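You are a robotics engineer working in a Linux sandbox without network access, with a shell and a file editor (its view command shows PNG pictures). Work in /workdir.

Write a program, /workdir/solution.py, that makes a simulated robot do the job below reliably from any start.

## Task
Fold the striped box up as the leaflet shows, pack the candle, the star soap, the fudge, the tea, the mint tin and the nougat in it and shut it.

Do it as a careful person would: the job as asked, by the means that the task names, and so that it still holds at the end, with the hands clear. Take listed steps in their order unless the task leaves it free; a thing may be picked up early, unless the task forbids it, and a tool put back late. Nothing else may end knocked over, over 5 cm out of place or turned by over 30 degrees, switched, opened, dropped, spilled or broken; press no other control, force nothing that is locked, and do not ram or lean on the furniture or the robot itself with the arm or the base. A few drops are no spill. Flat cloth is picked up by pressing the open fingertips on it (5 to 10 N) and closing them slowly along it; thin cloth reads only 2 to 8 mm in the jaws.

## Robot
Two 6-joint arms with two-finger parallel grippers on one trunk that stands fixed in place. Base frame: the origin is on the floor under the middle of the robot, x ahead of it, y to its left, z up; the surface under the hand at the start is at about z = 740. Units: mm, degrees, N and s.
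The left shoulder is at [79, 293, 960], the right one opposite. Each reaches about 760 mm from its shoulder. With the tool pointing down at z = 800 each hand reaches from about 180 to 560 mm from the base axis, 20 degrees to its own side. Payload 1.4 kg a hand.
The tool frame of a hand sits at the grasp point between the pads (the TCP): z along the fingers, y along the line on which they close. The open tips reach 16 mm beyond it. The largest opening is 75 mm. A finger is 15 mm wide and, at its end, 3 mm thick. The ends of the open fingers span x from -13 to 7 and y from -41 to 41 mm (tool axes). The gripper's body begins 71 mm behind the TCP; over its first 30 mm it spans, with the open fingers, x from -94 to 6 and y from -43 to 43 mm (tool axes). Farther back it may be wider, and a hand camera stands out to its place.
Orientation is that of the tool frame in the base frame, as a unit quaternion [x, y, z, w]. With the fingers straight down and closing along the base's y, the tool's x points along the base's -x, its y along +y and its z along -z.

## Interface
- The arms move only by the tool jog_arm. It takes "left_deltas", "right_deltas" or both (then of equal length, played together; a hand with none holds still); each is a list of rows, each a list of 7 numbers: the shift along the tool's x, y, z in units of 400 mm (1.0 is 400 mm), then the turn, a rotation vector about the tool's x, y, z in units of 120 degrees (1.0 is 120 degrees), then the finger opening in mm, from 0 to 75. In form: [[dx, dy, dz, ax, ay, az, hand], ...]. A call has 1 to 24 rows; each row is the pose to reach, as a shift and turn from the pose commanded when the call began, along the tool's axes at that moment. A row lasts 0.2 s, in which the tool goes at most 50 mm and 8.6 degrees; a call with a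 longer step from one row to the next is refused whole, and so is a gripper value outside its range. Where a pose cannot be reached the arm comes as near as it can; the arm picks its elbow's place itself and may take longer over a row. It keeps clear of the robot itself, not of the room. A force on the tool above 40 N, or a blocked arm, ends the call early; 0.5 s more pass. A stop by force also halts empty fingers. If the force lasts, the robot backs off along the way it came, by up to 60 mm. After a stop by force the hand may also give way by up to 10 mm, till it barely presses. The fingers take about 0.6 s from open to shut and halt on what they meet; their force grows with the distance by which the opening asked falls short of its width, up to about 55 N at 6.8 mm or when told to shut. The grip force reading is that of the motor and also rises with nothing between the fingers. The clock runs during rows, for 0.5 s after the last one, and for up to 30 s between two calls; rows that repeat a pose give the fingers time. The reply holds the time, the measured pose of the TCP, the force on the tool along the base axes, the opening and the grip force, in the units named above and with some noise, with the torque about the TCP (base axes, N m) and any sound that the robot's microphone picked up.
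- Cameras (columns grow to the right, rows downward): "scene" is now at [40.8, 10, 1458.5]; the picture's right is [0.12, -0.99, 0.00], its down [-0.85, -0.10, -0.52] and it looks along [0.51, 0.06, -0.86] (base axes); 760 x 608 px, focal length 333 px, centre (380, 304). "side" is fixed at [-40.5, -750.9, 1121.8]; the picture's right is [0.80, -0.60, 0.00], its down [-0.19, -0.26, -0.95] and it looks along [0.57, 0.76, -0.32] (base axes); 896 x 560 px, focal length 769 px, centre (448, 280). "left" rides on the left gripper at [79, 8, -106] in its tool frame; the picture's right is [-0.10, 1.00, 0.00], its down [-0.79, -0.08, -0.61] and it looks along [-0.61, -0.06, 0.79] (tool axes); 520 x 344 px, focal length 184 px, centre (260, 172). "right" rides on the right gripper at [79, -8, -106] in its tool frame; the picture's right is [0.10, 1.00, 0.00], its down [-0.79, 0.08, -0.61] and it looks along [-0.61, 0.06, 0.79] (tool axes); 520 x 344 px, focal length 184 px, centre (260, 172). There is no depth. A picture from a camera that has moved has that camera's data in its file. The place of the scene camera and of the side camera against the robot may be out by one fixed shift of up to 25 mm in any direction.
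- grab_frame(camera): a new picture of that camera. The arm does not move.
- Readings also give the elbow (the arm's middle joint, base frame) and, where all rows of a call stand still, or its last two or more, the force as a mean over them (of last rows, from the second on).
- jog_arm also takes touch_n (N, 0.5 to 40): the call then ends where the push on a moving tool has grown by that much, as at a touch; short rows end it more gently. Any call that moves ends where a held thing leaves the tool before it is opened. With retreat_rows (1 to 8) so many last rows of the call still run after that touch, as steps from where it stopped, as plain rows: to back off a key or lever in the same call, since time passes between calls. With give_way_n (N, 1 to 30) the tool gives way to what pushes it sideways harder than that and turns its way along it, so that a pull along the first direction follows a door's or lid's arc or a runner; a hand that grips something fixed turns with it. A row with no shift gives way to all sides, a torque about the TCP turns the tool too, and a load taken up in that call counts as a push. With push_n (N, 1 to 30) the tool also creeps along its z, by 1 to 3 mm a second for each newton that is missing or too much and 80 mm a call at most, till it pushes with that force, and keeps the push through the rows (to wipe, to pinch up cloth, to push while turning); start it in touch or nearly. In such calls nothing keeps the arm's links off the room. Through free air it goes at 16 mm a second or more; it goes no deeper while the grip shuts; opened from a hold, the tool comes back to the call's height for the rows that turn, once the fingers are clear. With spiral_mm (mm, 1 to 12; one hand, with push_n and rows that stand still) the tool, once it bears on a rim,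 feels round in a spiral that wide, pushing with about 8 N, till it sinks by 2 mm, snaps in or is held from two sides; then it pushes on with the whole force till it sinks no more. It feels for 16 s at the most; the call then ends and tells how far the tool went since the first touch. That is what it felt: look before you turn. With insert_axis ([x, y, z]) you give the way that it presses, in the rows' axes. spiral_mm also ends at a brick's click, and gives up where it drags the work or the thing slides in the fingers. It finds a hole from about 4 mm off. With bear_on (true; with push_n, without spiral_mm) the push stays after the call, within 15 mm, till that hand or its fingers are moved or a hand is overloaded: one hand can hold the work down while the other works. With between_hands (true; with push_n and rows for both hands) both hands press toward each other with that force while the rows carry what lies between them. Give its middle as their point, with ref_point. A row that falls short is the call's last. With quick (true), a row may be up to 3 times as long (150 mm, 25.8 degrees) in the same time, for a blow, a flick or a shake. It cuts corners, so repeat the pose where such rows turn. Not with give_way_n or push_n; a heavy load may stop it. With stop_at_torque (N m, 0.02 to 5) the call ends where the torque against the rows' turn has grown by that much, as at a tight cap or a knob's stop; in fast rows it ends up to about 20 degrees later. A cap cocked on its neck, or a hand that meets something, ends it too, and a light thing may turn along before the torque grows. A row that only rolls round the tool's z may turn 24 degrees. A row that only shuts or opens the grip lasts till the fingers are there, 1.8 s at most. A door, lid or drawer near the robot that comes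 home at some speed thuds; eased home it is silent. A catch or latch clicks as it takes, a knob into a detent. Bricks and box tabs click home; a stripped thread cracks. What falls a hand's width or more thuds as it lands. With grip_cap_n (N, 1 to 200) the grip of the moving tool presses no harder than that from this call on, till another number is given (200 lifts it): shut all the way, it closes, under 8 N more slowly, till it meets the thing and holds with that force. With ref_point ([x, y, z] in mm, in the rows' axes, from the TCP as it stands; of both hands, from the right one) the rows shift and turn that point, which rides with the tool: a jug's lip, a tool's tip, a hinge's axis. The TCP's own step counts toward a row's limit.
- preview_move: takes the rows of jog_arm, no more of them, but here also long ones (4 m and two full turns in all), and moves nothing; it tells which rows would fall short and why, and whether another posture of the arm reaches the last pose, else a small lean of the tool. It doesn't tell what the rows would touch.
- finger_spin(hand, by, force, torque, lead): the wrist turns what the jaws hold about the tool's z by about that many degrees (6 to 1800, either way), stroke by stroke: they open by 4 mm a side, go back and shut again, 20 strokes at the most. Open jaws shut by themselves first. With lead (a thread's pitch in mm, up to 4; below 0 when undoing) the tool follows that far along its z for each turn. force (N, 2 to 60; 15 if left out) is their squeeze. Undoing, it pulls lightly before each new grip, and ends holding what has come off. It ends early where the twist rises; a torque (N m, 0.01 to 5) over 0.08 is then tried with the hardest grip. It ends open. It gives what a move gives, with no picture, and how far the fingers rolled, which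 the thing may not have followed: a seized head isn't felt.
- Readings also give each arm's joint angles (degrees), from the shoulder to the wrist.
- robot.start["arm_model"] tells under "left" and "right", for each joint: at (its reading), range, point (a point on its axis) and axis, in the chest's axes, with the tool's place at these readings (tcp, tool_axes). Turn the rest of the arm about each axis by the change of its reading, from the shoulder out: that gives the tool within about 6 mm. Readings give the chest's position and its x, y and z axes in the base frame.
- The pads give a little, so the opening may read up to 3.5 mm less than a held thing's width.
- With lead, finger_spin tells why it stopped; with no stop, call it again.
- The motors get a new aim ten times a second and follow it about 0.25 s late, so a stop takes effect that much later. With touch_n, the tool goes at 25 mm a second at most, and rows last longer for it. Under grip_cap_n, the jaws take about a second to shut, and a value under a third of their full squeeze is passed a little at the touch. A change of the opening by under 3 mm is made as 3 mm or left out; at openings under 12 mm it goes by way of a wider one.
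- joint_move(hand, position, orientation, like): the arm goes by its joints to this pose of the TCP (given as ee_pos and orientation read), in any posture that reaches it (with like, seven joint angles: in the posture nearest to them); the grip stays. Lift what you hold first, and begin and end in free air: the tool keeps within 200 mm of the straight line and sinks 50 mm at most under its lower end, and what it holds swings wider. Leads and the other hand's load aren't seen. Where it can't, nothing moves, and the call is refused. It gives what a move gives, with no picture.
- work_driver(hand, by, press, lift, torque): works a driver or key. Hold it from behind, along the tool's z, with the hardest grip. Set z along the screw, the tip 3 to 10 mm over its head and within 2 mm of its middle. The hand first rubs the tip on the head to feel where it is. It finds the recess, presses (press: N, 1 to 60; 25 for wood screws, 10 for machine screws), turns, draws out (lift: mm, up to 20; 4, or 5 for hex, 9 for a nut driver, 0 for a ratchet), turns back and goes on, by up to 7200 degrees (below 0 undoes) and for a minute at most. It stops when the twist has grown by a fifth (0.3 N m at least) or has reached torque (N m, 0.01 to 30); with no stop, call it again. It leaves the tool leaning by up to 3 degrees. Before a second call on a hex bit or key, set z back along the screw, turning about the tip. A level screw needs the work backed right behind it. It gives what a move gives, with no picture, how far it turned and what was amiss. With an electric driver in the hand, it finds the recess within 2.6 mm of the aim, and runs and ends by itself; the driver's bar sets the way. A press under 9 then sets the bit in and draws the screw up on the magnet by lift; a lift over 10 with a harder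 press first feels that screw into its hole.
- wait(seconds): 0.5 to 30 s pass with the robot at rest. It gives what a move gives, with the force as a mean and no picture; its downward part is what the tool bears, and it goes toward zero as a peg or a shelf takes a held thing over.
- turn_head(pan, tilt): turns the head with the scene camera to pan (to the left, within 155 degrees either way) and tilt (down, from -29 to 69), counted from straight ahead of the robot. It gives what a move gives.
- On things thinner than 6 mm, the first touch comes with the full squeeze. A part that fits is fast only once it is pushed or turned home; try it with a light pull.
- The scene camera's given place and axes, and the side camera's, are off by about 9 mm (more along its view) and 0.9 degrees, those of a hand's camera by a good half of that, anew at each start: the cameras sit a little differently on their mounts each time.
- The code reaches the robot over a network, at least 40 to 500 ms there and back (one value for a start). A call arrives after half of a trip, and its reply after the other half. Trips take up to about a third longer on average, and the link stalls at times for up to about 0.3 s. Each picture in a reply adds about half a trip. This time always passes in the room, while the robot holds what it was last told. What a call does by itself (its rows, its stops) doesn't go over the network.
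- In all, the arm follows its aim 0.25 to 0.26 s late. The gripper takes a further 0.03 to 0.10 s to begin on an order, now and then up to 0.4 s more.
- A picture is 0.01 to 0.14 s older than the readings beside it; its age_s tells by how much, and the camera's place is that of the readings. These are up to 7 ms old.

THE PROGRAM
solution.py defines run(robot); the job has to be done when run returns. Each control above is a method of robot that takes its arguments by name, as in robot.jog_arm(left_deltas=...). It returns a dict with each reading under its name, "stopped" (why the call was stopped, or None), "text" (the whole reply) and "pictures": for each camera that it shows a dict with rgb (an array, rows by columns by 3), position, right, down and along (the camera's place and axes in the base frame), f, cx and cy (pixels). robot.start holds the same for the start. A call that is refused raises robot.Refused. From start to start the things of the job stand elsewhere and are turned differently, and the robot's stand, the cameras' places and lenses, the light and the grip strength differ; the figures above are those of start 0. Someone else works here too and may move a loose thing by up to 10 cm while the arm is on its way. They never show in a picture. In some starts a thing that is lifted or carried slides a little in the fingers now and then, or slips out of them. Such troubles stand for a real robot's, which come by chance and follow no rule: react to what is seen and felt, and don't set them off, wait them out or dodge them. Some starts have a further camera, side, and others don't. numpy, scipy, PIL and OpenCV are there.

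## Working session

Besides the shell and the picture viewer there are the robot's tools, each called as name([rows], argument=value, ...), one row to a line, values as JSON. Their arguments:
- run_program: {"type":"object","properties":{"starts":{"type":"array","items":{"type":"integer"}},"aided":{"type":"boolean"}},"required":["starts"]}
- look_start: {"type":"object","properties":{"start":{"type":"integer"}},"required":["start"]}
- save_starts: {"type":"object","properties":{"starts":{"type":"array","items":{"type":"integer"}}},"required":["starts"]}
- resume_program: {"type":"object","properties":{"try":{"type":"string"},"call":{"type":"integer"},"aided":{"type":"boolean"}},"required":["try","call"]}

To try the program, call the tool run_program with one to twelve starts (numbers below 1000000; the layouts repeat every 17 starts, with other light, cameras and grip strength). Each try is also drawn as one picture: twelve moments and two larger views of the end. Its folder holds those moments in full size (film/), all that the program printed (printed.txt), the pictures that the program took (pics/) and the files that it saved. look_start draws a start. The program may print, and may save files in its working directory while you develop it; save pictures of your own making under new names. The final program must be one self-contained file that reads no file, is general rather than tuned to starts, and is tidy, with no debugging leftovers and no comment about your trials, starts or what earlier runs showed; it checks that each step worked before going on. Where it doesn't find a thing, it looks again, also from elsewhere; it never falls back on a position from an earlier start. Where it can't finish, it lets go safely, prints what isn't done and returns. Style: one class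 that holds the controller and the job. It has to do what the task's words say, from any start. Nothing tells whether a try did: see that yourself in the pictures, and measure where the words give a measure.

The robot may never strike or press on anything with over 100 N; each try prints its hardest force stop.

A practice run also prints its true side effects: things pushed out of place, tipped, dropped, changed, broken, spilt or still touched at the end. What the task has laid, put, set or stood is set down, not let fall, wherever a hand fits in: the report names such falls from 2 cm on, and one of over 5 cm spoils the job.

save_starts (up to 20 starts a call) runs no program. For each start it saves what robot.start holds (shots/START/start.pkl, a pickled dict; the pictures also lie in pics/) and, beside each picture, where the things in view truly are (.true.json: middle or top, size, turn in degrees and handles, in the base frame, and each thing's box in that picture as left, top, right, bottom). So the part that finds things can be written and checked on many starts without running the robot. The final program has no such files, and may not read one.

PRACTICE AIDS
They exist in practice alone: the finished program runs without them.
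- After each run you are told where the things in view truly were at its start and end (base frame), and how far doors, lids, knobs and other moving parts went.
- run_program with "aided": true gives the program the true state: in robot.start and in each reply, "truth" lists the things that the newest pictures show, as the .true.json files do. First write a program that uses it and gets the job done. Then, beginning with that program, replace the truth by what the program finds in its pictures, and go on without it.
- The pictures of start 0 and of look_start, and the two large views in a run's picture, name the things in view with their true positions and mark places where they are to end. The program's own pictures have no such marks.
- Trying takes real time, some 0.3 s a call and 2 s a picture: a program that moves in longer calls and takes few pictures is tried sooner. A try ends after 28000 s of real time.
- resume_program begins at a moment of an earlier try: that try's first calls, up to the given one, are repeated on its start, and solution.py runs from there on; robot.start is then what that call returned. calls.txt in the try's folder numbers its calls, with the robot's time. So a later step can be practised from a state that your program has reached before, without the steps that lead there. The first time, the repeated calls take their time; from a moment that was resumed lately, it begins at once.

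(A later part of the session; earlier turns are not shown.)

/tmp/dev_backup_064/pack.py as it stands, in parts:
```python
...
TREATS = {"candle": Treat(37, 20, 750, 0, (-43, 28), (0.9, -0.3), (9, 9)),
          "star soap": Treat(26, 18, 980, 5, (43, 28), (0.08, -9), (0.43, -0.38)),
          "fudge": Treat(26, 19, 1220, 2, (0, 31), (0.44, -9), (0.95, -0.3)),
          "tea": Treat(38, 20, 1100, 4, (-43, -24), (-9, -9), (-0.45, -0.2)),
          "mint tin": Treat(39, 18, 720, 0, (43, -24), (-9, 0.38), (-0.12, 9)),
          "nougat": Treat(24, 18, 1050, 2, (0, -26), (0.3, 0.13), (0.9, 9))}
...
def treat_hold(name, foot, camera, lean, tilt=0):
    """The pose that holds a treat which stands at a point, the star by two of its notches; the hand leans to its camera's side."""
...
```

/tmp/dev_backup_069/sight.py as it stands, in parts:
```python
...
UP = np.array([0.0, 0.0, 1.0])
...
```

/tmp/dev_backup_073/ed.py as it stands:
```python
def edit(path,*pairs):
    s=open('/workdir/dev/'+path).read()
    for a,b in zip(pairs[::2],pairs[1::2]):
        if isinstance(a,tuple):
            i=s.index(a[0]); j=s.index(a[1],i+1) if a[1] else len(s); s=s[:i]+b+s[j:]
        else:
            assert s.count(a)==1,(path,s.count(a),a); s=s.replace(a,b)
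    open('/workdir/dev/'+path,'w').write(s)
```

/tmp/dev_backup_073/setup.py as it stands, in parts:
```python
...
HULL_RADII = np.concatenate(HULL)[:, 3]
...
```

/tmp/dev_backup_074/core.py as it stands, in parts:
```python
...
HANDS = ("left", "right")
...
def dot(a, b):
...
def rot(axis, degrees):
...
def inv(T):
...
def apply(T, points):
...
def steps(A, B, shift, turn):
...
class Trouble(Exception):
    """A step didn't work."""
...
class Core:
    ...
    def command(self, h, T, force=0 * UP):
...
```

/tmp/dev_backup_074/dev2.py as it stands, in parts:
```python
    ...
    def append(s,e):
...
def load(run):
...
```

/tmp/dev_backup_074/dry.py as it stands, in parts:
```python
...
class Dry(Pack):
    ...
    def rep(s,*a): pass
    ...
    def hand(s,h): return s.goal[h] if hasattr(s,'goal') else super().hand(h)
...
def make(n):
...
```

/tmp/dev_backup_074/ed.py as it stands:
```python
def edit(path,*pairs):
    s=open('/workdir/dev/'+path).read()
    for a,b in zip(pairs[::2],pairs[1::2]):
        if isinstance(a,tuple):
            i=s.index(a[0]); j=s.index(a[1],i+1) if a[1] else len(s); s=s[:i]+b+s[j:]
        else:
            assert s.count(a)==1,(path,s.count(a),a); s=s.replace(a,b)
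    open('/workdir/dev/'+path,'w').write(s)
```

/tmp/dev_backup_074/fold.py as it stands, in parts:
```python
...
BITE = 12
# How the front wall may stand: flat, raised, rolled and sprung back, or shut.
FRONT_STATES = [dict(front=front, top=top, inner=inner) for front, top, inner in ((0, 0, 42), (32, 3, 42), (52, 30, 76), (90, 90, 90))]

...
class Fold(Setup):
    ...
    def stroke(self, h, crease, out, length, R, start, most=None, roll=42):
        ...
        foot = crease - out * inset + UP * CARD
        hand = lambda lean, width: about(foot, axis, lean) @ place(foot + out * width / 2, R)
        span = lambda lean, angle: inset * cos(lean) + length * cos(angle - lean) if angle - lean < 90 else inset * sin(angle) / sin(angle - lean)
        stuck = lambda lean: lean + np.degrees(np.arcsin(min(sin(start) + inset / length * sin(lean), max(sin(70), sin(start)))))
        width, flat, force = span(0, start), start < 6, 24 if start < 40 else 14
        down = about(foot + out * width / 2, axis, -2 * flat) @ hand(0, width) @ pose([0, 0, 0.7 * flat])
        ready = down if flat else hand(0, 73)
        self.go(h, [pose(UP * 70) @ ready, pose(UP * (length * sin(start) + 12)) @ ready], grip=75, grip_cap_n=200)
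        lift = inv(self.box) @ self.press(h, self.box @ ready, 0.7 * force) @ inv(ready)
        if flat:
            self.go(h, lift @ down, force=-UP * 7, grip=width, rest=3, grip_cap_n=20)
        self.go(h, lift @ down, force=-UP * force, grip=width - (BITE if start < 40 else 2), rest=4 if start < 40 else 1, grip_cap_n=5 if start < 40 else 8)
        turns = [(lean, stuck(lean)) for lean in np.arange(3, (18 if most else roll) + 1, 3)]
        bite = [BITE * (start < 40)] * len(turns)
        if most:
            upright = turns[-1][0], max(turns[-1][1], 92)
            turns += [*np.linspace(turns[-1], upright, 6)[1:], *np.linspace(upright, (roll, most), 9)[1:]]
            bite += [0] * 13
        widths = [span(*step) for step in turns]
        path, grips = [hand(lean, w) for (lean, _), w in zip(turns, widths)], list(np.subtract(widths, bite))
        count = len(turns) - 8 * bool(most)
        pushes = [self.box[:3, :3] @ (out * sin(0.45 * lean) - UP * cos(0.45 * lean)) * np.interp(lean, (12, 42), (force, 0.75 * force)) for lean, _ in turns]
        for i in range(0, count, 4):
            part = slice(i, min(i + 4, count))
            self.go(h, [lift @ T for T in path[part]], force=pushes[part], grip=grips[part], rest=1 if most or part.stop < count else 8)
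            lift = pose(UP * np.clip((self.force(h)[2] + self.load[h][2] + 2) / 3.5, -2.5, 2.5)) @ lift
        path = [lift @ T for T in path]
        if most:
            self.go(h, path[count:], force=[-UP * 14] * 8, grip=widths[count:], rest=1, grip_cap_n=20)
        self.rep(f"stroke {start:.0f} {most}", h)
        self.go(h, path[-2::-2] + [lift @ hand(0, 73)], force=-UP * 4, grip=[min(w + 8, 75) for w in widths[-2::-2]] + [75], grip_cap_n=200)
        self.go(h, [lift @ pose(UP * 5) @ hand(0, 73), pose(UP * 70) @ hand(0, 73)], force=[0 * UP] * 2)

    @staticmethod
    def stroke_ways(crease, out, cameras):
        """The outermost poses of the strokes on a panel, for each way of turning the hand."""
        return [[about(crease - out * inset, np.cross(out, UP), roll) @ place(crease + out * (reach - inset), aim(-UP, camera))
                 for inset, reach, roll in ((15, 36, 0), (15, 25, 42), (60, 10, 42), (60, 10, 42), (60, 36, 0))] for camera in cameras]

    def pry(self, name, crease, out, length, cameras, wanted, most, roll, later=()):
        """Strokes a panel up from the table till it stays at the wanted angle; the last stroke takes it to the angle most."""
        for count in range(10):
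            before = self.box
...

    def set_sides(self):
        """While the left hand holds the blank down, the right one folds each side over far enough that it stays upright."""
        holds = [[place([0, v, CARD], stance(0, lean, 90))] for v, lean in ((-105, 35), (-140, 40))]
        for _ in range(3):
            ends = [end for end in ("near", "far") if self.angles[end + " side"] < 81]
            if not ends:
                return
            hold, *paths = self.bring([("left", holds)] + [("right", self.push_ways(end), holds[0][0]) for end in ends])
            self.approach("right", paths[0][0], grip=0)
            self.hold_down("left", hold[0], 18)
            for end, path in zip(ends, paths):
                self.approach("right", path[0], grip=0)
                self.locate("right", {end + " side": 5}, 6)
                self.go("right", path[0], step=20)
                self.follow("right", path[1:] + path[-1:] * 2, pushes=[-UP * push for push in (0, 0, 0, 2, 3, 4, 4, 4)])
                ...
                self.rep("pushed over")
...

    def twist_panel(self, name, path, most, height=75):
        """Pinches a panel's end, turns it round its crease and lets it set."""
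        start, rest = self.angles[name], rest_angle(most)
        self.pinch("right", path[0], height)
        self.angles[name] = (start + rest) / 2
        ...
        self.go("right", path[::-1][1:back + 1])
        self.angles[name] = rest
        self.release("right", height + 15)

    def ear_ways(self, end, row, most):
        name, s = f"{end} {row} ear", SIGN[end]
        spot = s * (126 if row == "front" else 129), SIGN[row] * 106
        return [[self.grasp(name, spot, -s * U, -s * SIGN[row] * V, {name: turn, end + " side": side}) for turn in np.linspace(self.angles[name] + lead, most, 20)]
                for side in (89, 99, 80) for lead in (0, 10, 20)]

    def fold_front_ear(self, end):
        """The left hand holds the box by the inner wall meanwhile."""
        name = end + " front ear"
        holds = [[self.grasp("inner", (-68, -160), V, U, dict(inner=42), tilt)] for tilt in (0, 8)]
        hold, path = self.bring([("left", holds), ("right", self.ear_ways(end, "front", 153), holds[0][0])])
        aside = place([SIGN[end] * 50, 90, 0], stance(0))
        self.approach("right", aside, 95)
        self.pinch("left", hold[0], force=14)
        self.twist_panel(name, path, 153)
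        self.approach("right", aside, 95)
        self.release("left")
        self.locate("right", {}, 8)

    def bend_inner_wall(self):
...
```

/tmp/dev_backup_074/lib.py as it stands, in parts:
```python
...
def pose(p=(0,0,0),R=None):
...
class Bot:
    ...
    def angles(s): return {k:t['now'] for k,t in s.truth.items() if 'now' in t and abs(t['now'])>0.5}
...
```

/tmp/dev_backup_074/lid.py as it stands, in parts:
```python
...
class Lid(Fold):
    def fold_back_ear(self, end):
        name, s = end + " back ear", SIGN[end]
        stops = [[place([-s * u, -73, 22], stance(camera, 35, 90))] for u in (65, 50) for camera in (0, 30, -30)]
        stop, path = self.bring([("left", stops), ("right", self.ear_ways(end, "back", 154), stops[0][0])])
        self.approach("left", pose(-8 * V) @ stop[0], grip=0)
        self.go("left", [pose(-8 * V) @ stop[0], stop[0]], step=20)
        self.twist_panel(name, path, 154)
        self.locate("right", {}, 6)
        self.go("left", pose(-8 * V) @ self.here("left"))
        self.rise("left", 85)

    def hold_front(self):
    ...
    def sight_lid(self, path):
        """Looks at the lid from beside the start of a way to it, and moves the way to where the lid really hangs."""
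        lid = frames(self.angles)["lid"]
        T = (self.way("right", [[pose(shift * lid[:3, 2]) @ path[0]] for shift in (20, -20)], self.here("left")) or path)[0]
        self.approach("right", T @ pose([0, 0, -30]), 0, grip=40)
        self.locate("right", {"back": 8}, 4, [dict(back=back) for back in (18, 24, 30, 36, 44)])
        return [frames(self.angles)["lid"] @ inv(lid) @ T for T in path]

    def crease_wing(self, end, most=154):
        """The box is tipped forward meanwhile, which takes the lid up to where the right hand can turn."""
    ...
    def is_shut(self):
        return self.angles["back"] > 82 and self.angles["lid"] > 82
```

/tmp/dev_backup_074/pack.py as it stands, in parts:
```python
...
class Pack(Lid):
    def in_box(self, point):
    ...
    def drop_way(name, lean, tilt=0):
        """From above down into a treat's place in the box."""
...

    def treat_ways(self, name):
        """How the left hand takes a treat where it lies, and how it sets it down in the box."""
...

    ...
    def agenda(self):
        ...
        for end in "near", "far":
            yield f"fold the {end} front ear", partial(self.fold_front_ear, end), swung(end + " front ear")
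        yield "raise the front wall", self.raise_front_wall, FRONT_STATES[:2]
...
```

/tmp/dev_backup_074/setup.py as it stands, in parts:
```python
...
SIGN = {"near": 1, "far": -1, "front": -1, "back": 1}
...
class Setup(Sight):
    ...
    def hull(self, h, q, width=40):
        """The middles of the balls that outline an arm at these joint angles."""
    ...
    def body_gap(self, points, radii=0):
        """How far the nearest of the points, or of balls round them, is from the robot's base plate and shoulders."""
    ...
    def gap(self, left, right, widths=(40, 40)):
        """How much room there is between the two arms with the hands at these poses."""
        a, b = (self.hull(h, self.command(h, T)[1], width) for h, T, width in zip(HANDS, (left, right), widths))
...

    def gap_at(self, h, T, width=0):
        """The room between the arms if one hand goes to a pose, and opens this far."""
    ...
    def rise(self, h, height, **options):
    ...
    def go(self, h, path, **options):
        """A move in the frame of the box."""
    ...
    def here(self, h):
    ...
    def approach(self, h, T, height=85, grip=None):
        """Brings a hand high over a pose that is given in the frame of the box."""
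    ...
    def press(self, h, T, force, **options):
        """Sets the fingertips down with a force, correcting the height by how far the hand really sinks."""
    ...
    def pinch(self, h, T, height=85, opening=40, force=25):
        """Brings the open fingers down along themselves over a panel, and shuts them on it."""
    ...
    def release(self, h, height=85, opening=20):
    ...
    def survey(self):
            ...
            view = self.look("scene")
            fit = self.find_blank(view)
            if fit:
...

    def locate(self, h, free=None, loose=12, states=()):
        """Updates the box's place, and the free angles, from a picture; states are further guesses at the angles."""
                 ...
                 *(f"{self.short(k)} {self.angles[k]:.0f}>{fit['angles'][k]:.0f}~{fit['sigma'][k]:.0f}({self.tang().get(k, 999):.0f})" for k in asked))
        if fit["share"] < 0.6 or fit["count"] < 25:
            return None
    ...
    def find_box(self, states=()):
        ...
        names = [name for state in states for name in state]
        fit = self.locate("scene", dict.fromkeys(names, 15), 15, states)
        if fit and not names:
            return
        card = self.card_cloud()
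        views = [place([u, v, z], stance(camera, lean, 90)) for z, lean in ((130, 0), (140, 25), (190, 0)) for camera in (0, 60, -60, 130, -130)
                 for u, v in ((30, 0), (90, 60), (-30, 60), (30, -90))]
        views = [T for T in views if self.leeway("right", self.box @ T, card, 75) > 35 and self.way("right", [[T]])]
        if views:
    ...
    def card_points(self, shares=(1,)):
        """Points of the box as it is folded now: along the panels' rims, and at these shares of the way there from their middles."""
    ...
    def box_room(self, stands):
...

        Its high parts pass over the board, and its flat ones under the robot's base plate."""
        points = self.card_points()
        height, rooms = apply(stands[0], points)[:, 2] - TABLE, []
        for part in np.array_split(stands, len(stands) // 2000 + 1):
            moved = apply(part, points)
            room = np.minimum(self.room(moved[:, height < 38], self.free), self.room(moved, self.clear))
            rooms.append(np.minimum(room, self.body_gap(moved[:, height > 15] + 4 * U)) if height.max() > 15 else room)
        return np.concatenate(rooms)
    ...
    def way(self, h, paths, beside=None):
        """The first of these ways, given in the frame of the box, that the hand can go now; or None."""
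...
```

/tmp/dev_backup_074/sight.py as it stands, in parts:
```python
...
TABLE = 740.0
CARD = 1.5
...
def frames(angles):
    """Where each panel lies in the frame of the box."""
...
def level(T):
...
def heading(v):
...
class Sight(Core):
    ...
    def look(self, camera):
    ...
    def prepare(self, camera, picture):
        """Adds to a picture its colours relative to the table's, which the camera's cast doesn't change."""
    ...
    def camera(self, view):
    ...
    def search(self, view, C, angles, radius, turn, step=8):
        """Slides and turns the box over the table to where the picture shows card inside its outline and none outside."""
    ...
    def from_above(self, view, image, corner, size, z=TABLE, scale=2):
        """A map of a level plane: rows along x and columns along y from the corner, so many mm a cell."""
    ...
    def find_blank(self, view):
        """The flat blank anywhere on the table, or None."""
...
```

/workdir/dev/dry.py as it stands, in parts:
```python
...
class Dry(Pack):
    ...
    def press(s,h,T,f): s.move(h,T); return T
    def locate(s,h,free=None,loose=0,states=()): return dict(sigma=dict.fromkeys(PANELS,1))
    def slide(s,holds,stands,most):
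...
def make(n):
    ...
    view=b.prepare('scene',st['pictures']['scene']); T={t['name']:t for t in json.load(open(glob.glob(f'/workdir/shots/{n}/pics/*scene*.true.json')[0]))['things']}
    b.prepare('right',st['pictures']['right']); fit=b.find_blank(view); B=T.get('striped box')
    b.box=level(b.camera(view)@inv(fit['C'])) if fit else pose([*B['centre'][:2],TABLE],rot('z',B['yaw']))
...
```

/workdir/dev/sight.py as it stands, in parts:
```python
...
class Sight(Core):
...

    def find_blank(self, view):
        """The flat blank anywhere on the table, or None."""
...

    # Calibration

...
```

```bash
cd /workdir; cat > /tmp/e1.py <<'EOF_PY'
import sys; sys.path.insert(0,'/workdir/dev')
from ed import edit
edit('sight.py',
('    def find_blank(self, view):','    # Calibration'),
'''    def find_card(self, view):
        """The best fit of the box, as it is folded now, anywhere on the table; or None."""
        corner = np.array([80, -700])
        card = cv2.morphologyEx((self.from_above(view, view["card"], corner, (800, 1100)) > 0).astype(np.uint8), cv2.MORPH_OPEN, np.ones((7, 7)))
        count, _, stats, middles = cv2.connectedComponentsWithStats(card)
        if count < 2:
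            return None
        middle, fits = corner + 2 * middles[1 + stats[1:, 4].argmax()][::-1], []
        for yaw in range(0, 360, 45):
            guess = pose([*middle, TABLE], rot("z", yaw)) @ pose(-self.card_points().mean(0) * V)
            C = self.search(view, inv(guess) @ self.camera(view), self.angles, 64, 24)
            fits.append(self.fit(view, C, self.angles, (15, 15, 8, 1, 1, 4), reaches=(8, 5, 3, 3)))
        best = max(fits, key=lambda fit: fit["count"])
        return best if best["share"] > 0.7 and best["count"] > 90 else None

''')
edit('setup.py',
'fit = self.find_blank(view)','fit = self.find_card(view)',
('        """How much room there is between the two arms','    def gap_at'),
'''        """How much room there is between the two arms with the hands at these poses: as they truly stand, and as the robot reckons."""
        gaps = []
        for joints, margin in (self.solve, 3), (lambda h, T: self.command(h, T)[1], 5):
            a, b = (self.hull(h, joints(h, T), width) for h, T, width in zip(HANDS, (left, right), widths))
            squares = dot(a, a) + np.swapaxes(dot(b, b), -1, -2) - 2 * a @ np.swapaxes(b, -1, -2)
            gaps.append((np.sqrt(abs(squares)) - HULL_RADII[:, None] - HULL_RADII).min((-1, -2)) - margin)
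        return np.minimum(*gaps) - self.caution["other arm"]

''',
'def locate(self, h, free=None, loose=12, states=()):','def locate(self, h, free=None, loose=12, states=(), least=0.6):',
'if fit["share"] < 0.6 or fit["count"] < 25:','if fit["share"] < least or fit["count"] < 25:',
'''        fit = self.locate("scene", dict.fromkeys(names, 15), 15, states)
        if fit and not names:''',
'''        fit = self.locate("scene", dict.fromkeys(names, 15), 15, states)
        if not fit or fit["share"] < 0.72:
            view = self.look("scene")
            if elsewhere := self.find_card(view):
                self.box = level(self.camera(view) @ inv(elsewhere["C"]))
                fit = self.locate("scene", dict.fromkeys(names, 15), 15, states)
        if fit and not names:''',
'''        Its high parts pass over the board, and its flat ones under the robot's base plate."""
        points = self.card_points()
        height, rooms = apply(stands[0], points)[:, 2] - TABLE, []
''','''        Its high parts pass over the board; its flat ones pass under the robot's base plate, till the lid is about to be lifted."""
        points = self.card_points()
        height, rooms = apply(stands[0], points)[:, 2] - TABLE, []
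        raised = (height > 15) | (self.angles["near back ear"] > 45)
''',
'self.body_gap(moved[:, height > 15] + 4 * U)) if height.max() > 15 else room)','self.body_gap(moved[:, raised] + 4 * U)) if raised.any() else room)',
)
edit('fold.py',
'''        lift = inv(self.box) @ self.press(h, self.box @ ready, 0.7 * force) @ inv(ready)
''','''        lift = first = inv(self.box) @ self.press(h, self.box @ ready, 0.7 * force) @ inv(ready)
''',
('        path = [lift @ T for T in path]\n','    @staticmethod\n    def stroke_ways'),
'''        if most:
            self.go(h, [lift @ T for T in path[count:]], force=[-UP * 14] * 8, grip=widths[count:], rest=1, grip_cap_n=20)
        self.rep(f"stroke {start:.0f} {most}", h)
        lift = max(lift, first, key=lambda T: T[2, 3])
        self.go(h, [lift @ T for T in path[-2::-2] + [hand(0, 73)]], force=-UP * 4, grip=[min(w + 8, 75) for w in widths[-2::-2]] + [75], grip_cap_n=200)
        self.go(h, [lift @ pose(UP * 5) @ hand(0, 73), pose(UP * 70) @ hand(0, 73)], force=[0 * UP] * 2)

''',
'def set_sides(self):','def set_sides(self, least=81):',
'if self.angles[end + " side"] < 81]','if self.angles[end + " side"] < least]',
'self.pinch("right", path[0], height)','self.pinch("right", path[0], height, 60)',
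'''        self.angles[name] = rest
        self.release("right", height + 15)
''','''        self.angles[name] = rest
        self.release("right", height + 15)

    def check_ear(self, name):
        """An ear that catches turns the whole box instead."""
        before = self.box
        if not self.locate("right", {name: 12}, 8) or steps(before, self.box, 30, 15) > 1 or self.angles[name] < 72:
            self.angles[name] = min(self.angles[name], 45)
            raise Trouble(f"the {name} didn't stay folded")
''',
'''        name = end + " front ear"
        holds =''','''        name = end + " front ear"
        self.set_sides(72)
        if self.angles[name] > 72:
            return
        holds =''',
'''        self.pinch("left", hold[0], force=14)
        self.twist_panel(name, path, 153)
        self.approach("right", aside, 95)
        self.release("left")
        self.locate("right", {}, 8)
''','''        self.pinch("left", hold[0])
        self.go("left", hold[0], force=-UP * 3)
        self.twist_panel(name, path, 153)
        self.approach("right", aside, 95)
        self.release("left")
        self.check_ear(name)
''')
edit('lid.py',
'''        name, s = end + " back ear", SIGN[end]
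''','''        name, s = end + " back ear", SIGN[end]
        if self.angles[name] > 72:
            return
''',
'''        self.twist_panel(name, path, 154)
        self.locate("right", {}, 6)
        self.go("left", pose(-8 * V) @ self.here("left"))
        self.rise("left", 85)
''','''        self.twist_panel(name, path, 154)
        self.go("left", pose(-8 * V) @ self.here("left"))
        self.rise("left", 85)
        self.check_ear(name)
''',
('        lid = frames(self.angles)["lid"]\n        T = (self.way','        return [frames(self.angles)["lid"] @ inv(lid)'),
'''        lid = frames(self.angles)["lid"]
        lookouts = sorted((path[0] @ pose([0, 0, -45], rot("z", roll)) for roll in (-55, -40, -25, 25, 40, 55)),
                          key=lambda T: -abs(T[:3, 0] @ lid[:3, 2] + 0.15))
        T, = self.way("right", [[T] for T in lookouts], self.here("left")) or [path[0] @ pose([0, 0, -45])]
        self.approach("right", T, 0, grip=60)
        self.locate("right", {"back": 6, "lid": 5}, 4, [dict(back=back, lid=2) for back in (18, 24, 30, 36, 44)], 0.8)
''',
'return self.angles["back"] > 82 and self.angles["lid"] > 82','return self.angles["back"] > 72 and self.angles["back"] + self.angles["lid"] > 168')
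edit('pack.py',
('    @staticmethod\n    def drop_way','    def treat_ways'),
'''    def drop_way(self, name, lean, tilt=0):
        """From above down into a treat's place in the box; or into the roomiest one, if another treat has come to lie there."""
        packed = KDTree([1000 * V] + [apply(inv(self.box), find.foot) for other, find in self.treats.items() if other != name and self.in_box(find.foot)])
        slots = [np.r_[treat.slot, CARD + 0.5] for treat in (TREATS[name], *TREATS.values())]
        T = treat_hold(name, max(slots, key=lambda slot: min(packed.query(slot)[0], 34)), 270, lean, tilt)
        return [pose(UP * 68) @ T, T]

''',
'''yield f"fold the {end} front ear", partial(self.fold_front_ear, end), swung(end + " front ear")''',
'''yield f"fold the {end} front ear", partial(self.fold_front_ear, end), swung(end + " front ear") + [{end + " side": 65}]''')
EOF_PY
python /tmp/e1.py; sed -i 's/b.find_blank(view)/b.find_card(view)/; s/def locate(s,h,free=None,loose=0,states=())/def locate(s,h,free=None,loose=0,states=(),least=0)/' dev/dry.py; python dev/lint.py | grep -v top; grep -n "TROUBLE\|see scene" runs/074_start38/log.txt runs/074_start42/log.txt runs/074_start40/log.txt | cut -c1-220 | tail -32
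```

```text
pack unused attempt
pack unused agenda
runs/074_start38/log.txt:32:192 460s TROUBLE the right hand can't reach [ 325. -203.  856.] ns=32 fs=67 [408 -215 0 y176 t0]
runs/074_start38/log.txt:33:200 477s   see scene 1.00 243 [0.7 0.6 0.1] -0.1 ns 32>30~1(32)
runs/074_start38/log.txt:69:359 796s TROUBLE the right hand has no hold on the card inner=38 nfe=84 ffe=40 ns=87 fs=84 nbe=-9 [508 -286 0 y-124 t0]
runs/074_start38/log.txt:70:368 810s   see scene 0.03 6 [ 4.7 -1.5 -0. ] 0.7 front 0>-1~15(1) top 0>0~15(-1) inner 48>48~15(38)
runs/074_start38/log.txt:72:370 822s TROUBLE the box wasn't found inner=38 nfe=84 ffe=40 ns=87 fs=84 nbe=-9 [508 -286 0 y-124 t0]
runs/074_start38/log.txt:73:379 845s   see scene 0.02 4 [ 2.4 -2.2 -0. ] 0.5 front 0>-0~15(1) top 0>0~15(-1) inner 48>48~15(38)
runs/074_start38/log.txt:75:381 857s TROUBLE the box wasn't found inner=38 nfe=84 ffe=40 ns=87 fs=84 nbe=-9 [508 -286 0 y-124 t0]
runs/074_start38/log.txt:76:390 879s   see scene 0.02 5 [ 3.4 -1.6 -0. ] 0.6 front 0>-1~15(1) top 0>0~15(-1) inner 48>48~15(38)
runs/074_start38/log.txt:78:392 889s TROUBLE the box wasn't found inner=38 nfe=84 ffe=40 ns=87 fs=84 nbe=-9 [508 -286 0 y-124 t0]
runs/074_start42/log.txt:22:122 317s   see scene 0.95 209 [-44.5  80.4   0.4] -2.0
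runs/074_start42/log.txt:78:377 807s TROUBLE the right hand has no hold on the card ns=82 nfe=84 inner=33 fs=85 ffe=42 [530 -346 0 y-113 t0]
runs/074_start42/log.txt:79:386 825s   see scene 0.02 19 [ 5.1 -1.3  0. ] 0.4 front 0>0~9(1) top 0>-7~13(-1) inner 46>39~13(33)
runs/074_start42/log.txt:81:388 837s TROUBLE the box wasn't found ns=82 nfe=84 inner=33 fs=85 ffe=42 [530 -346 0 y-113 t0]
runs/074_start42/log.txt:82:397 860s   see scene 0.02 21 [ 6.2 -2.7  0. ] 0.4 front 0>3~8(1) top 0>-7~13(-1) inner 46>39~13(33)
runs/074_start42/log.txt:84:399 871s TROUBLE the box wasn't found ns=82 nfe=84 inner=33 fs=85 ffe=42 [530 -346 0 y-113 t0]
runs/074_start42/log.txt:85:407 889s   see scene 0.02 19 [ 4.2 -0.2  0. ] 1.3 front 0>0~9(1) top 0>-7~13(-1) inner 46>38~13(33)
runs/074_start42/log.txt:87:409 899s TROUBLE the box wasn't found ns=82 nfe=84 inner=33 fs=85 ffe=42 [530 -346 0 y-113 t0]
runs/074_start40/log.txt:61:333 667s TROUBLE the right hand has no hold on the card inner=36 nfe=84 ns=84 ffe=52 fs=83 nbe=-4 [492 -300 0 y-135 t0]
runs/074_start40/log.txt:62:342 680s   see scene 0.99 243 [-76.3  42.2   0.1] 43.9 front 0>5~5(0) top 0>-7~12(-0) inner 44>36~11(36)
runs/074_start40/log.txt:73:394 789s TROUBLE stopped in row 1 (left hand): the force on the tool passed its limit at 43 N (the readings are from after the stop); the commanded pose is now the measured one front=97 top=10
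runs/074_start40/log.txt:74:404 803s   see scene 0.96 259 [-1.6  3.4 -0.4] -0.2 front 52>51~2(55) top 30>30~8(1) inner 76>72~9(44)
runs/074_start40/log.txt:94:456 895s TROUBLE the front wall didn't lock front=90 top=-2 inner=6 nfe=90 ns=76 ffe=90 fs=74 nbe=-4 [377 -196 1 y178 t0]
runs/074_start40/log.txt:95:466 909s   see scene 0.90 245 [ 0.  10.9 -0.3] 3.0 front 90>38~2(55) top 90>40~9(1) inner 90>78~13(18)
runs/074_start40/log.txt:111:514 990s TROUBLE the front wall didn't lock front=90 top=-2 inner=7 nfe=90 ns=75 ffe=90 fs=72 nbe=-4 [374 -205 0 y-179 t0]
runs/074_start40/log.txt:112:524 1004s   see scene 0.92 247 [ 0.3 11.3 -0.3] 2.9 front 90>41~2(55) top 90>37~8(1) inner 90>80~13(18)
runs/074_start40/log.txt:128:572 1088s TROUBLE the front wall didn't lock front=90 top=-3 inner=8 nfe=90 ns=74 ffe=90 fs=72 nbe=-4 [375 -214 1 y-175 t0]
```

```bash
cd /workdir; cat > /tmp/f.py <<'EOF_PY'
import sys; sys.path.insert(0,'/workdir/dev')
from dry import *
from dev2 import load
b=make(0)
for run in '074_start38','074_start42','074_start50','074_start43':
    log,extra=load(run); b.__dict__.update(extra); k=0
    for e in log:
        if e['pic'] and 'scene' in e['pic'] and e['n']>340:
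            k+=1
            if run[-2:] in('38','42') and k>1: break
            if run[-2:] in('50','43') and k%4!=1: continue
            b.state=e['state']; b.angles=e['angles']; v=b.prepare('scene',e['pic']['scene']); t=time.time()
            f=b.find_card(v); T=f and level(b.camera(v)@inv(f['C']))
            print(run,e['n'],'back',round(b.angles['back']),f and (round(f['share'],2),f['count'],T[:2,3],round(heading(T[:3,0]))),e['tb']['centre'],e['tb']['yaw'],f'{time.time()-t:.1f}s')
EOF_PY
python /tmp/f.py
```

```text
074_start38 368 back 0 (np.float64(0.94), np.int64(206), array([ 518.5, -273.2]), -122) [508.0, -286.0, 741.0] -124.0 1.5s
074_start42 386 back 0 (np.float64(0.9), np.int64(237), array([ 536.1, -338.5]), -112) [530.0, -346.0, 741.0] -113.0 1.6s
074_start50 383 back 0 (np.float64(0.97), np.int64(225), array([ 386.7, -197.3]), 171) [380.0, -204.0, 741.0] 170.0 1.8s
074_start50 523 back 15 (np.float64(0.87), np.int64(210), array([361.1, -75.4]), 169) [356.0, -85.0, 741.0] 168.0 2.0s
074_start50 551 back 17 (np.float64(0.9), np.int64(250), array([361.2, -74.6]), 169) [356.0, -85.0, 741.0] 168.0 1.6s
074_start50 579 back 18 (np.float64(0.85), np.int64(205), array([360.8, -74.1]), 169) [356.0, -85.0, 741.0] 168.0 2.0s
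074_start50 609 back 17 (np.float64(0.9), np.int64(243), array([360.8, -74.7]), 169) [356.0, -85.0, 741.0] 168.0 1.6s
074_start50 642 back 90 (np.float64(0.94), np.int64(321), array([339.2, -82. ]), -11) [356.0, -87.0, 741.0] 168.0 1.9s
074_start43 492 back 0 (np.float64(0.97), np.int64(152), array([ 385.5, -184.1]), -176) [388.0, -182.0, 741.0] -176.0 1.6s
074_start43 603 back 15 (np.float64(0.88), np.int64(181), array([407.5, -43.5]), 174) [410.0, -44.0, 741.0] 174.0 1.5s
074_start43 631 back 15 (np.float64(0.9), np.int64(200), array([406.1, -40.9]), 174) [410.0, -44.0, 741.0] 174.0 1.7s
074_start43 659 back 14 None [410.0, -44.0, 741.0] 174.0 1.9s
074_start43 692 back 90 (np.float64(0.96), np.int64(261), array([387.9, -43.8]), 174) [410.0, -46.0, 741.0] 174.0 1.9s
```

```bash
cd /workdir; python - <<'EOF_PY'
import sys; sys.path.insert(0,'/workdir/dev')
from ed import edit
edit('fold.py','((0, 0, 42), (32, 3, 42), (52, 30, 76), (90, 90, 90))','((0, 0, 42), (32, 3, 42), (54, 2, 30), (52, 30, 76), (90, 90, 90))',
'# How the front wall may stand: flat, raised, rolled and sprung back, or shut.','# How the front wall may stand: flat, raised more or less, rolled and sprung back, or shut.')
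EOF_PY
export OMP_NUM_THREADS=1; (python dev/dry.py 49:074 50:074 42:074 37:074 > /tmp/d1.txt 2>&1 &  python dev/dry.py 32:073 39:074 44:074 48:074 > /tmp/d2.txt 2>&1; wait); cat /tmp/d1.txt /tmp/d2.txt
```

```text
== 49:074 edge 189 ok 81s
   pw 331,-312,175 s30 t1 | rns 391,-322,195 s27 t1 | rfw 311,-272,165 s25 t1 | raliw 311,-272,145 s25 t1 | fnbe 331,-272,185 s25 t1 | rbw 371,-262,175 s25 t1 | cnw 346,-227,135 s15 t1 | cfw 335,-209,135 s15 t9 | cf 355,-209,155 s15 t21 | sbd 375,-179,175 s10 t3
== 50:074 edge 195 ok 49s
   pw 377,-248,169 s32 t1 | fnbe 357,-228,179 s25 t1 | rbw 377,-198,159 s25 t1 | cnw 403,-148,149 s18 t1 | cfw 311,-149,139 s25 t9 | cf 371,-149,169 s14 t21
== 42:074 edge 324 ok 66s
   pw 398,-286,149 s20 t1 | rns 398,-286,119 s30 t1 | ssu 438,-286,189 s25 t1 | rfw 418,-226,179 s18 t1 | cnw 425,-186,149 s15 t1 | cfw 393,-166,139 s14 t4 | cf 413,-206,159 s21 t8 | sbd 393,-176,179 s10 t1
== 37:074 edge 273 ok 54s
   ssu 396,-246,176 s25 t1 | cnw 402,-156,146 s18 t1 | cfw 371,-137,136 s20 t1 | cf 381,-167,166 s25 t1 | sbd 391,-127,176 s18 t1
== 32:073 edge 189 ok 85s
   pw 332,-304,174 s28 t1 | rns 392,-324,194 s27 t1 | rfw 312,-274,164 s25 t1 | raliw 312,-274,144 s25 t1 | fnbe 332,-274,184 s30 t1 | rbw 372,-264,174 s25 t1 | cnw 347,-229,134 s15 t1 | cfw 297,-202,124 s21 t9 | cf 347,-202,154 s14 t53 | sbd 367,-172,174 s10 t8
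== 39:074 edge 315 ok 60s
   pw 458,-292,208 s28 t1 | rns 408,-292,128 s25 t1 | ssu 418,-232,178 s25 t1 | cnw 424,-182,148 s15 t1 | cfw 392,-93,138 s25 t1 | cf 392,-143,168 s18 t1 | sbd 412,-83,178 s25 t1
== 44:074 edge 195 ok 46s
   raliw 419,-243,183 s25 t1 | cnw 406,-193,143 s21 t1 | cfw 354,-134,143 s27 t1 | cf 364,-154,163 s21 t1
== 48:074 edge 225 ok 88s
   ssu 399,-261,180 s25 t1 | raliw 389,-261,160 s25 t1 | fnbe 359,-241,180 s25 t1 | rbw 399,-201,160 s25 t1 | cnw 405,-170,150 s15 t1 | cfw 333,-121,140 s25 t1 | cf 363,-181,160 s14 t21 | sbd 373,-151,180 s18 t1
```

run_program(starts=[51,52,53,54,55,56,57,58,59,61,64,66], aided=true)

```text
start 51: the program ran to its end; ended at 1465 s after 620 calls; force stops 0; side effects: none; picture: runs/075_start51/film.png
truly, at the start (base frame, mm): striped box middle [513.0, -133.0, 741.0], turned 169.0 degrees; candle middle [398.0, 156.0, 760.0], turned 40.0 degrees; striped box inside top [513.0, -134.0, 742.0], turned 169.0 degrees; star soap middle [454.0, 198.0, 758.0], turned 27.0 degrees; fudge middle [445.0, 91.0, 760.0], turned 123.0 degrees; tea middle [501.0, 131.0, 760.0], turned 42.0 degrees; mint tin middle [491.0, 26.0, 760.0], turned 24.0 degrees; nougat middle [548.0, 66.0, 760.0], turned 130.0 degrees; striped box right side middle [398.0, -111.0, 741.0], turned to 0.0 degrees (shut 90.0, open 0.0); striped box right front ear middle [417.0, -16.0, 741.0], turned to -0.0 degrees (shut 90.0, open 0.0); striped box right back ear middle [381.0, -204.0, 741.0], turned to 0.0 degrees (shut 90.0, open 0.0); treats board middle [473.0, 111.0, 746.0], turned 36.0 degrees; striped box right lid wing middle [372.0, -300.0, 741.0], turned to 0.0 degrees (shut 90.0, open 0.0); striped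 box front wall middle [532.0, -39.0, 741.0], turned to -0.0 degrees (shut 90.0, open 0.0); striped box back wall middle [495.0, -227.0, 741.0], turned to 0.0 degrees (shut 90.0, open 0.0); striped box wall top middle [537.0, -11.0, 741.0], turned to -0.0 degrees (shut 90.0, open 0.0)
truly, at the end (base frame, mm): striped box middle [381.0, -112.0, 741.0], turned 179.0 degrees; candle middle [421.0, -136.0, 752.0], turned 4.0 degrees; striped box inside top [381.0, -113.0, 742.0], turned 179.0 degrees; star soap middle [337.0, -138.0, 751.0], turned -36.0 degrees; fudge middle [379.0, -141.0, 751.0], turned 89.0 degrees; tea middle [422.0, -88.0, 752.0], turned -1.0 degrees; mint tin middle [336.0, -88.0, 751.0], turned -13.0 degrees; nougat middle [379.0, -86.0, 751.0], turned 88.0 degrees; treats board middle [472.0, 111.0, 744.0], turned 35.0 degrees; striped box wall top middle [382.0, -45.0, 793.0], turned to 92.1 degrees (shut 90.0, open 0.0); striped box right front ear middle [320.0, -44.0, 767.0], turned to 89.6 degrees (shut 90.0, open 0.0); striped box front wall middle [382.0, -42.0, 767.0], turned to 89.5 degrees (shut 90.0, open 0.0); striped box lid flap middle [382.0, -51.0, 773.0], turned to 88.4 degrees (shut 90.0, open 0.0); striped box inner wall middle [382.0, -47.0, 767.0], turned to 87.1 degrees (shut 90.0, open 0.0); striped box left front ear middle [444.0, -46.0, 767.0], turned to 89.6 degrees (shut 90.0, open 0.0); striped box right back ear middle [316.0, -178.0, 767.0], turned to 89.5 degrees (shut 90.0, open 0.0)
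truly, parts that move: striped box right side turns from 90 (shut) to 0 (open) degrees: 0 at the start, 0 to 147.5 on the way, 89.4 at the end; striped box right front ear turns from 90 (shut) to 0 (open) degrees: -0 at the start, -14 to 152.8 on the way, 89.6 at the end; striped box right back ear turns from 90 (shut) to 0 (open) degrees: 0 at the start, -14.3 to 153 on the way, 89.5 at the end; striped box right lid wing turns from 90 (shut) to 0 (open) degrees: 0 at the start, -0.9 to 153.8 on the way, 88 at the end; striped box front wall turns from 90 (shut) to 0 (open) degrees: -0 at the start, -0.6 to 90.5 on the way, 89.5 at the end; striped box back wall turns from 90 (shut) to 0 (open) degrees: 0 at the start, -1.1 to 90.5 on the way, 87.6 at the end; striped box wall top turns from 90 (shut) to 0 (open) degrees: -0 at the start, -0.1 to 96.7 on the way, 92.1 at the end; striped box lid flap turns from 90 (shut) to 0 (open) degrees: -0 at the start, -12.7 to 138.8 on the way, 88.4 at the end

start 52: the program ran to its end; ended at 646 s after 303 calls; force stops 2, the hardest at 40 N; side effects: none; picture: runs/075_start52/film.png
truly, at the start (base frame, mm): striped box middle [318.0, -116.0, 741.0], turned -157.0 degrees; candle middle [378.0, 150.0, 759.0], turned 99.0 degrees; striped box inside top [319.0, -117.0, 742.0], turned -157.0 degrees; star soap middle [370.0, 220.0, 758.0], turned 86.0 degrees; fudge middle [458.0, 157.0, 758.0], turned -178.0 degrees; tea middle [452.0, 227.0, 759.0], turned 101.0 degrees; mint tin middle [538.0, 164.0, 758.0], turned 83.0 degrees; nougat middle [531.0, 234.0, 758.0], turned -171.0 degrees; striped box front wall middle [281.0, -27.0, 741.0], turned to -0.0 degrees (shut 90.0, open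 0.0); striped box wall top middle [270.0, -1.0, 741.0], turned to -0.0 degrees (shut 90.0, open 0.0); striped box inner wall middle [259.0, 24.0, 741.0], turned to -0.0 degrees (shut 90.0, open 0.0); striped box right front ear middle [173.0, -72.0, 741.0], turned to -0.0 degrees (shut 90.0, open 0.0); striped box left front ear middle [388.0, 19.0, 741.0], turned to -0.0 degrees (shut 90.0, open 0.0); striped box right side middle [210.0, -161.0, 741.0], turned to -0.0 degrees (shut 90.0, open 0.0); striped box left side middle [426.0, -70.0, 741.0], turned to -0.0 degrees (shut 90.0, open 0.0); treats board middle [455.0, 192.0, 744.0], turned 95.0 degrees
truly, at the end (base frame, mm): striped box middle [427.0, -238.0, 741.0], turned 174.0 degrees; candle middle [378.0, 150.0, 759.0], turned 99.0 degrees; striped box inside top [427.0, -239.0, 742.0], turned 174.0 degrees; star soap middle [370.0, 220.0, 758.0], turned 86.0 degrees; fudge middle [458.0, 157.0, 758.0], turned -178.0 degrees; tea middle [452.0, 227.0, 759.0], turned 101.0 degrees; mint tin middle [538.0, 164.0, 758.0], turned 83.0 degrees; nougat middle [531.0, 234.0, 758.0], turned -171.0 degrees; striped box left back ear middle [519.0, -344.0, 764.0], turned to 0.1 degrees (shut 90.0, open 0.0); striped box back wall middle [417.0, -333.0, 741.0], turned to 0.0 degrees (shut 90.0, open 0.0); striped box lid middle [406.0, -424.0, 741.0], turned to -0.0 degrees (shut 90.0, open 0.0); striped box left side middle [530.0, -249.0, 764.0], turned to 62.2 degrees (shut 90.0, open 0.0); striped box right back ear middle [302.0, -319.0, 748.0], turned to 0.2 degrees (shut 90.0, open 0.0); striped box left lid wing middle [513.0, -440.0, 741.0], turned to 0.1 degrees (shut 90.0, open 0.0); striped box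 right lid wing middle [299.0, -415.0, 741.0], turned to 0.2 degrees (shut 90.0, open 0.0); striped box right side middle [312.0, -224.0, 748.0], turned to 16.7 degrees (shut 90.0, open 0.0)
truly, parts that move: striped box front wall turns from 90 (shut) to 0 (open) degrees: -0 at the start, -0 to 0.5 on the way, 0.4 at the end; striped box wall top turns from 90 (shut) to 0 (open) degrees: -0 at the start, -0 to 0.1 on the way, 0 at the end; striped box inner wall turns from 90 (shut) to 0 (open) degrees: -0 at the start, -0.1 to -0 on the way, -0 at the end; striped box right front ear turns from 90 (shut) to 0 (open) degrees: -0 at the start, -0 to 0.2 on the way, 0.1 at the end; striped box left front ear turns from 90 (shut) to 0 (open) degrees: -0 at the start, -0 to 0.3 on the way, 0.1 at the end; striped box right side turns from 90 (shut) to 0 (open) degrees: -0 at the start, -0 to 46.6 on the way, 16.7 at the end; striped box left side turns from 90 (shut) to 0 (open) degrees: -0 at the start, -0 to 128.2 on the way, 62.2 at the end; striped box right lid wing turns from 90 (shut) to 0 (open) degrees: 0 at the start, 0 to 0.2 on the way, 0.2 at the end

start 53: the program ran to its end; ended at 554 s after 121 calls; force stops 0; side effects: none; picture: runs/075_start53/film.png
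truly, at the start (base frame, mm): striped box middle [506.0, -108.0, 741.0], turned 166.0 degrees; candle middle [463.0, 82.0, 761.0], turned 158.0 degrees; striped box inside top [506.0, -109.0, 742.0], turned 166.0 degrees; star soap middle [399.0, 111.0, 760.0], turned 145.0 degrees; fudge middle [498.0, 154.0, 760.0], turned -119.0 degrees; tea middle [435.0, 184.0, 760.0], turned 160.0 degrees; mint tin middle [533.0, 225.0, 759.0], turned 142.0 degrees; nougat middle [470.0, 256.0, 758.0], turned -112.0 degrees; striped box right side middle [393.0, -80.0, 741.0], turned to 0.0 degrees (shut 90.0, open 0.0); striped box right back ear middle [370.0, -172.0, 741.0], turned to 0.0 degrees (shut 90.0, open 0.0); striped box right front ear middle [416.0, 14.0, 741.0], turned to 0.1 degrees (shut 90.0, open 0.0); treats board middle [467.0, 169.0, 746.0], turned 154.0 degrees; striped box right lid wing middle [356.0, -267.0, 741.0], turned to 0.0 degrees (shut 90.0, open 0.0); striped box back wall middle [483.0, -201.0, 741.0], turned to 0.0 degrees (shut 90.0, open 0.0); striped box front wall middle [530.0, -15.0, 741.0], turned to -0.1 degrees (shut 90.0, open 0.0); striped box wall top middle [536.0, 13.0, 741.0], turned to -0.0 degrees (shut 90.0, open 0.0)
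truly, at the end (base frame, mm): striped box middle [425.0, -181.0, 741.0], turned 165.0 degrees; candle middle [463.0, 82.0, 759.0], turned 158.0 degrees; striped box inside top [425.0, -182.0, 742.0], turned 165.0 degrees; star soap middle [399.0, 111.0, 758.0], turned 145.0 degrees; fudge middle [498.0, 154.0, 758.0], turned -119.0 degrees; tea middle [436.0, 185.0, 759.0], turned 160.0 degrees; mint tin middle [533.0, 225.0, 758.0], turned 142.0 degrees; nougat middle [470.0, 256.0, 758.0], turned -112.0 degrees; striped box lid flap middle [355.0, -447.0, 741.0], turned to 0.0 degrees (shut 90.0, open 0.0); striped box right lid wing middle [272.0, -338.0, 741.0], turned to 0.1 degrees (shut 90.0, open 0.0); striped box lid middle [377.0, -362.0, 741.0], turned to -0.1 degrees (shut 90.0, open 0.0); striped box left lid wing middle [480.0, -393.0, 741.0], turned to 0.0 degrees (shut 90.0, open 0.0); striped box right back ear middle [288.0, -243.0, 741.0], turned to 0.3 degrees (shut 90.0, open 0.0); striped box back wall middle [401.0, -273.0, 741.0], turned to 0.1 degrees (shut 90.0, open 0.0); treats board middle [467.0, 169.0, 744.0], turned 154.0 degrees; striped box left back ear middle [514.0, -302.0, 742.0], turned to 0.6 degrees (shut 90.0, open 0.0)
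truly, parts that move: striped box right side turns from 90 (shut) to 0 (open) degrees: 0 at the start, 0 to 0.3 on the way, 0.3 at the end; striped box right back ear turns from 90 (shut) to 0 (open) degrees: 0 at the start, 0 to 0.3 on the way, 0.3 at the end; striped box right front ear turns from 90 (shut) to 0 (open) degrees: 0.1 at the start, 0.1 to 0.5 on the way, 0.5 at the end; striped box right lid wing turns from 90 (shut) to 0 (open) degrees: 0 at the start, 0 to 0.1 on the way, 0.1 at the end; striped box back wall turns from 90 (shut) to 0 (open) degrees: 0 at the start, 0 to 0.2 on the way, 0.1 at the end; striped box front wall turns from 90 (shut) to 0 (open) degrees: -0.1 at the start, -0.1 to 0.2 on the way, 0.2 at the end; striped box wall top turns from 90 (shut) to 0 (open) degrees: -0 at the start, -0 to -0 on the way, 0 at the end; striped box lid flap turns from 90 (shut) to 0 (open) degrees: -0 at the start, -0 to -0 on the way, 0 at the end

start 54: the program ran to its end; ended at 1378 s after 597 calls; force stops 1, the hardest at 40 N; side effects: none; picture: runs/075_start54/film.png
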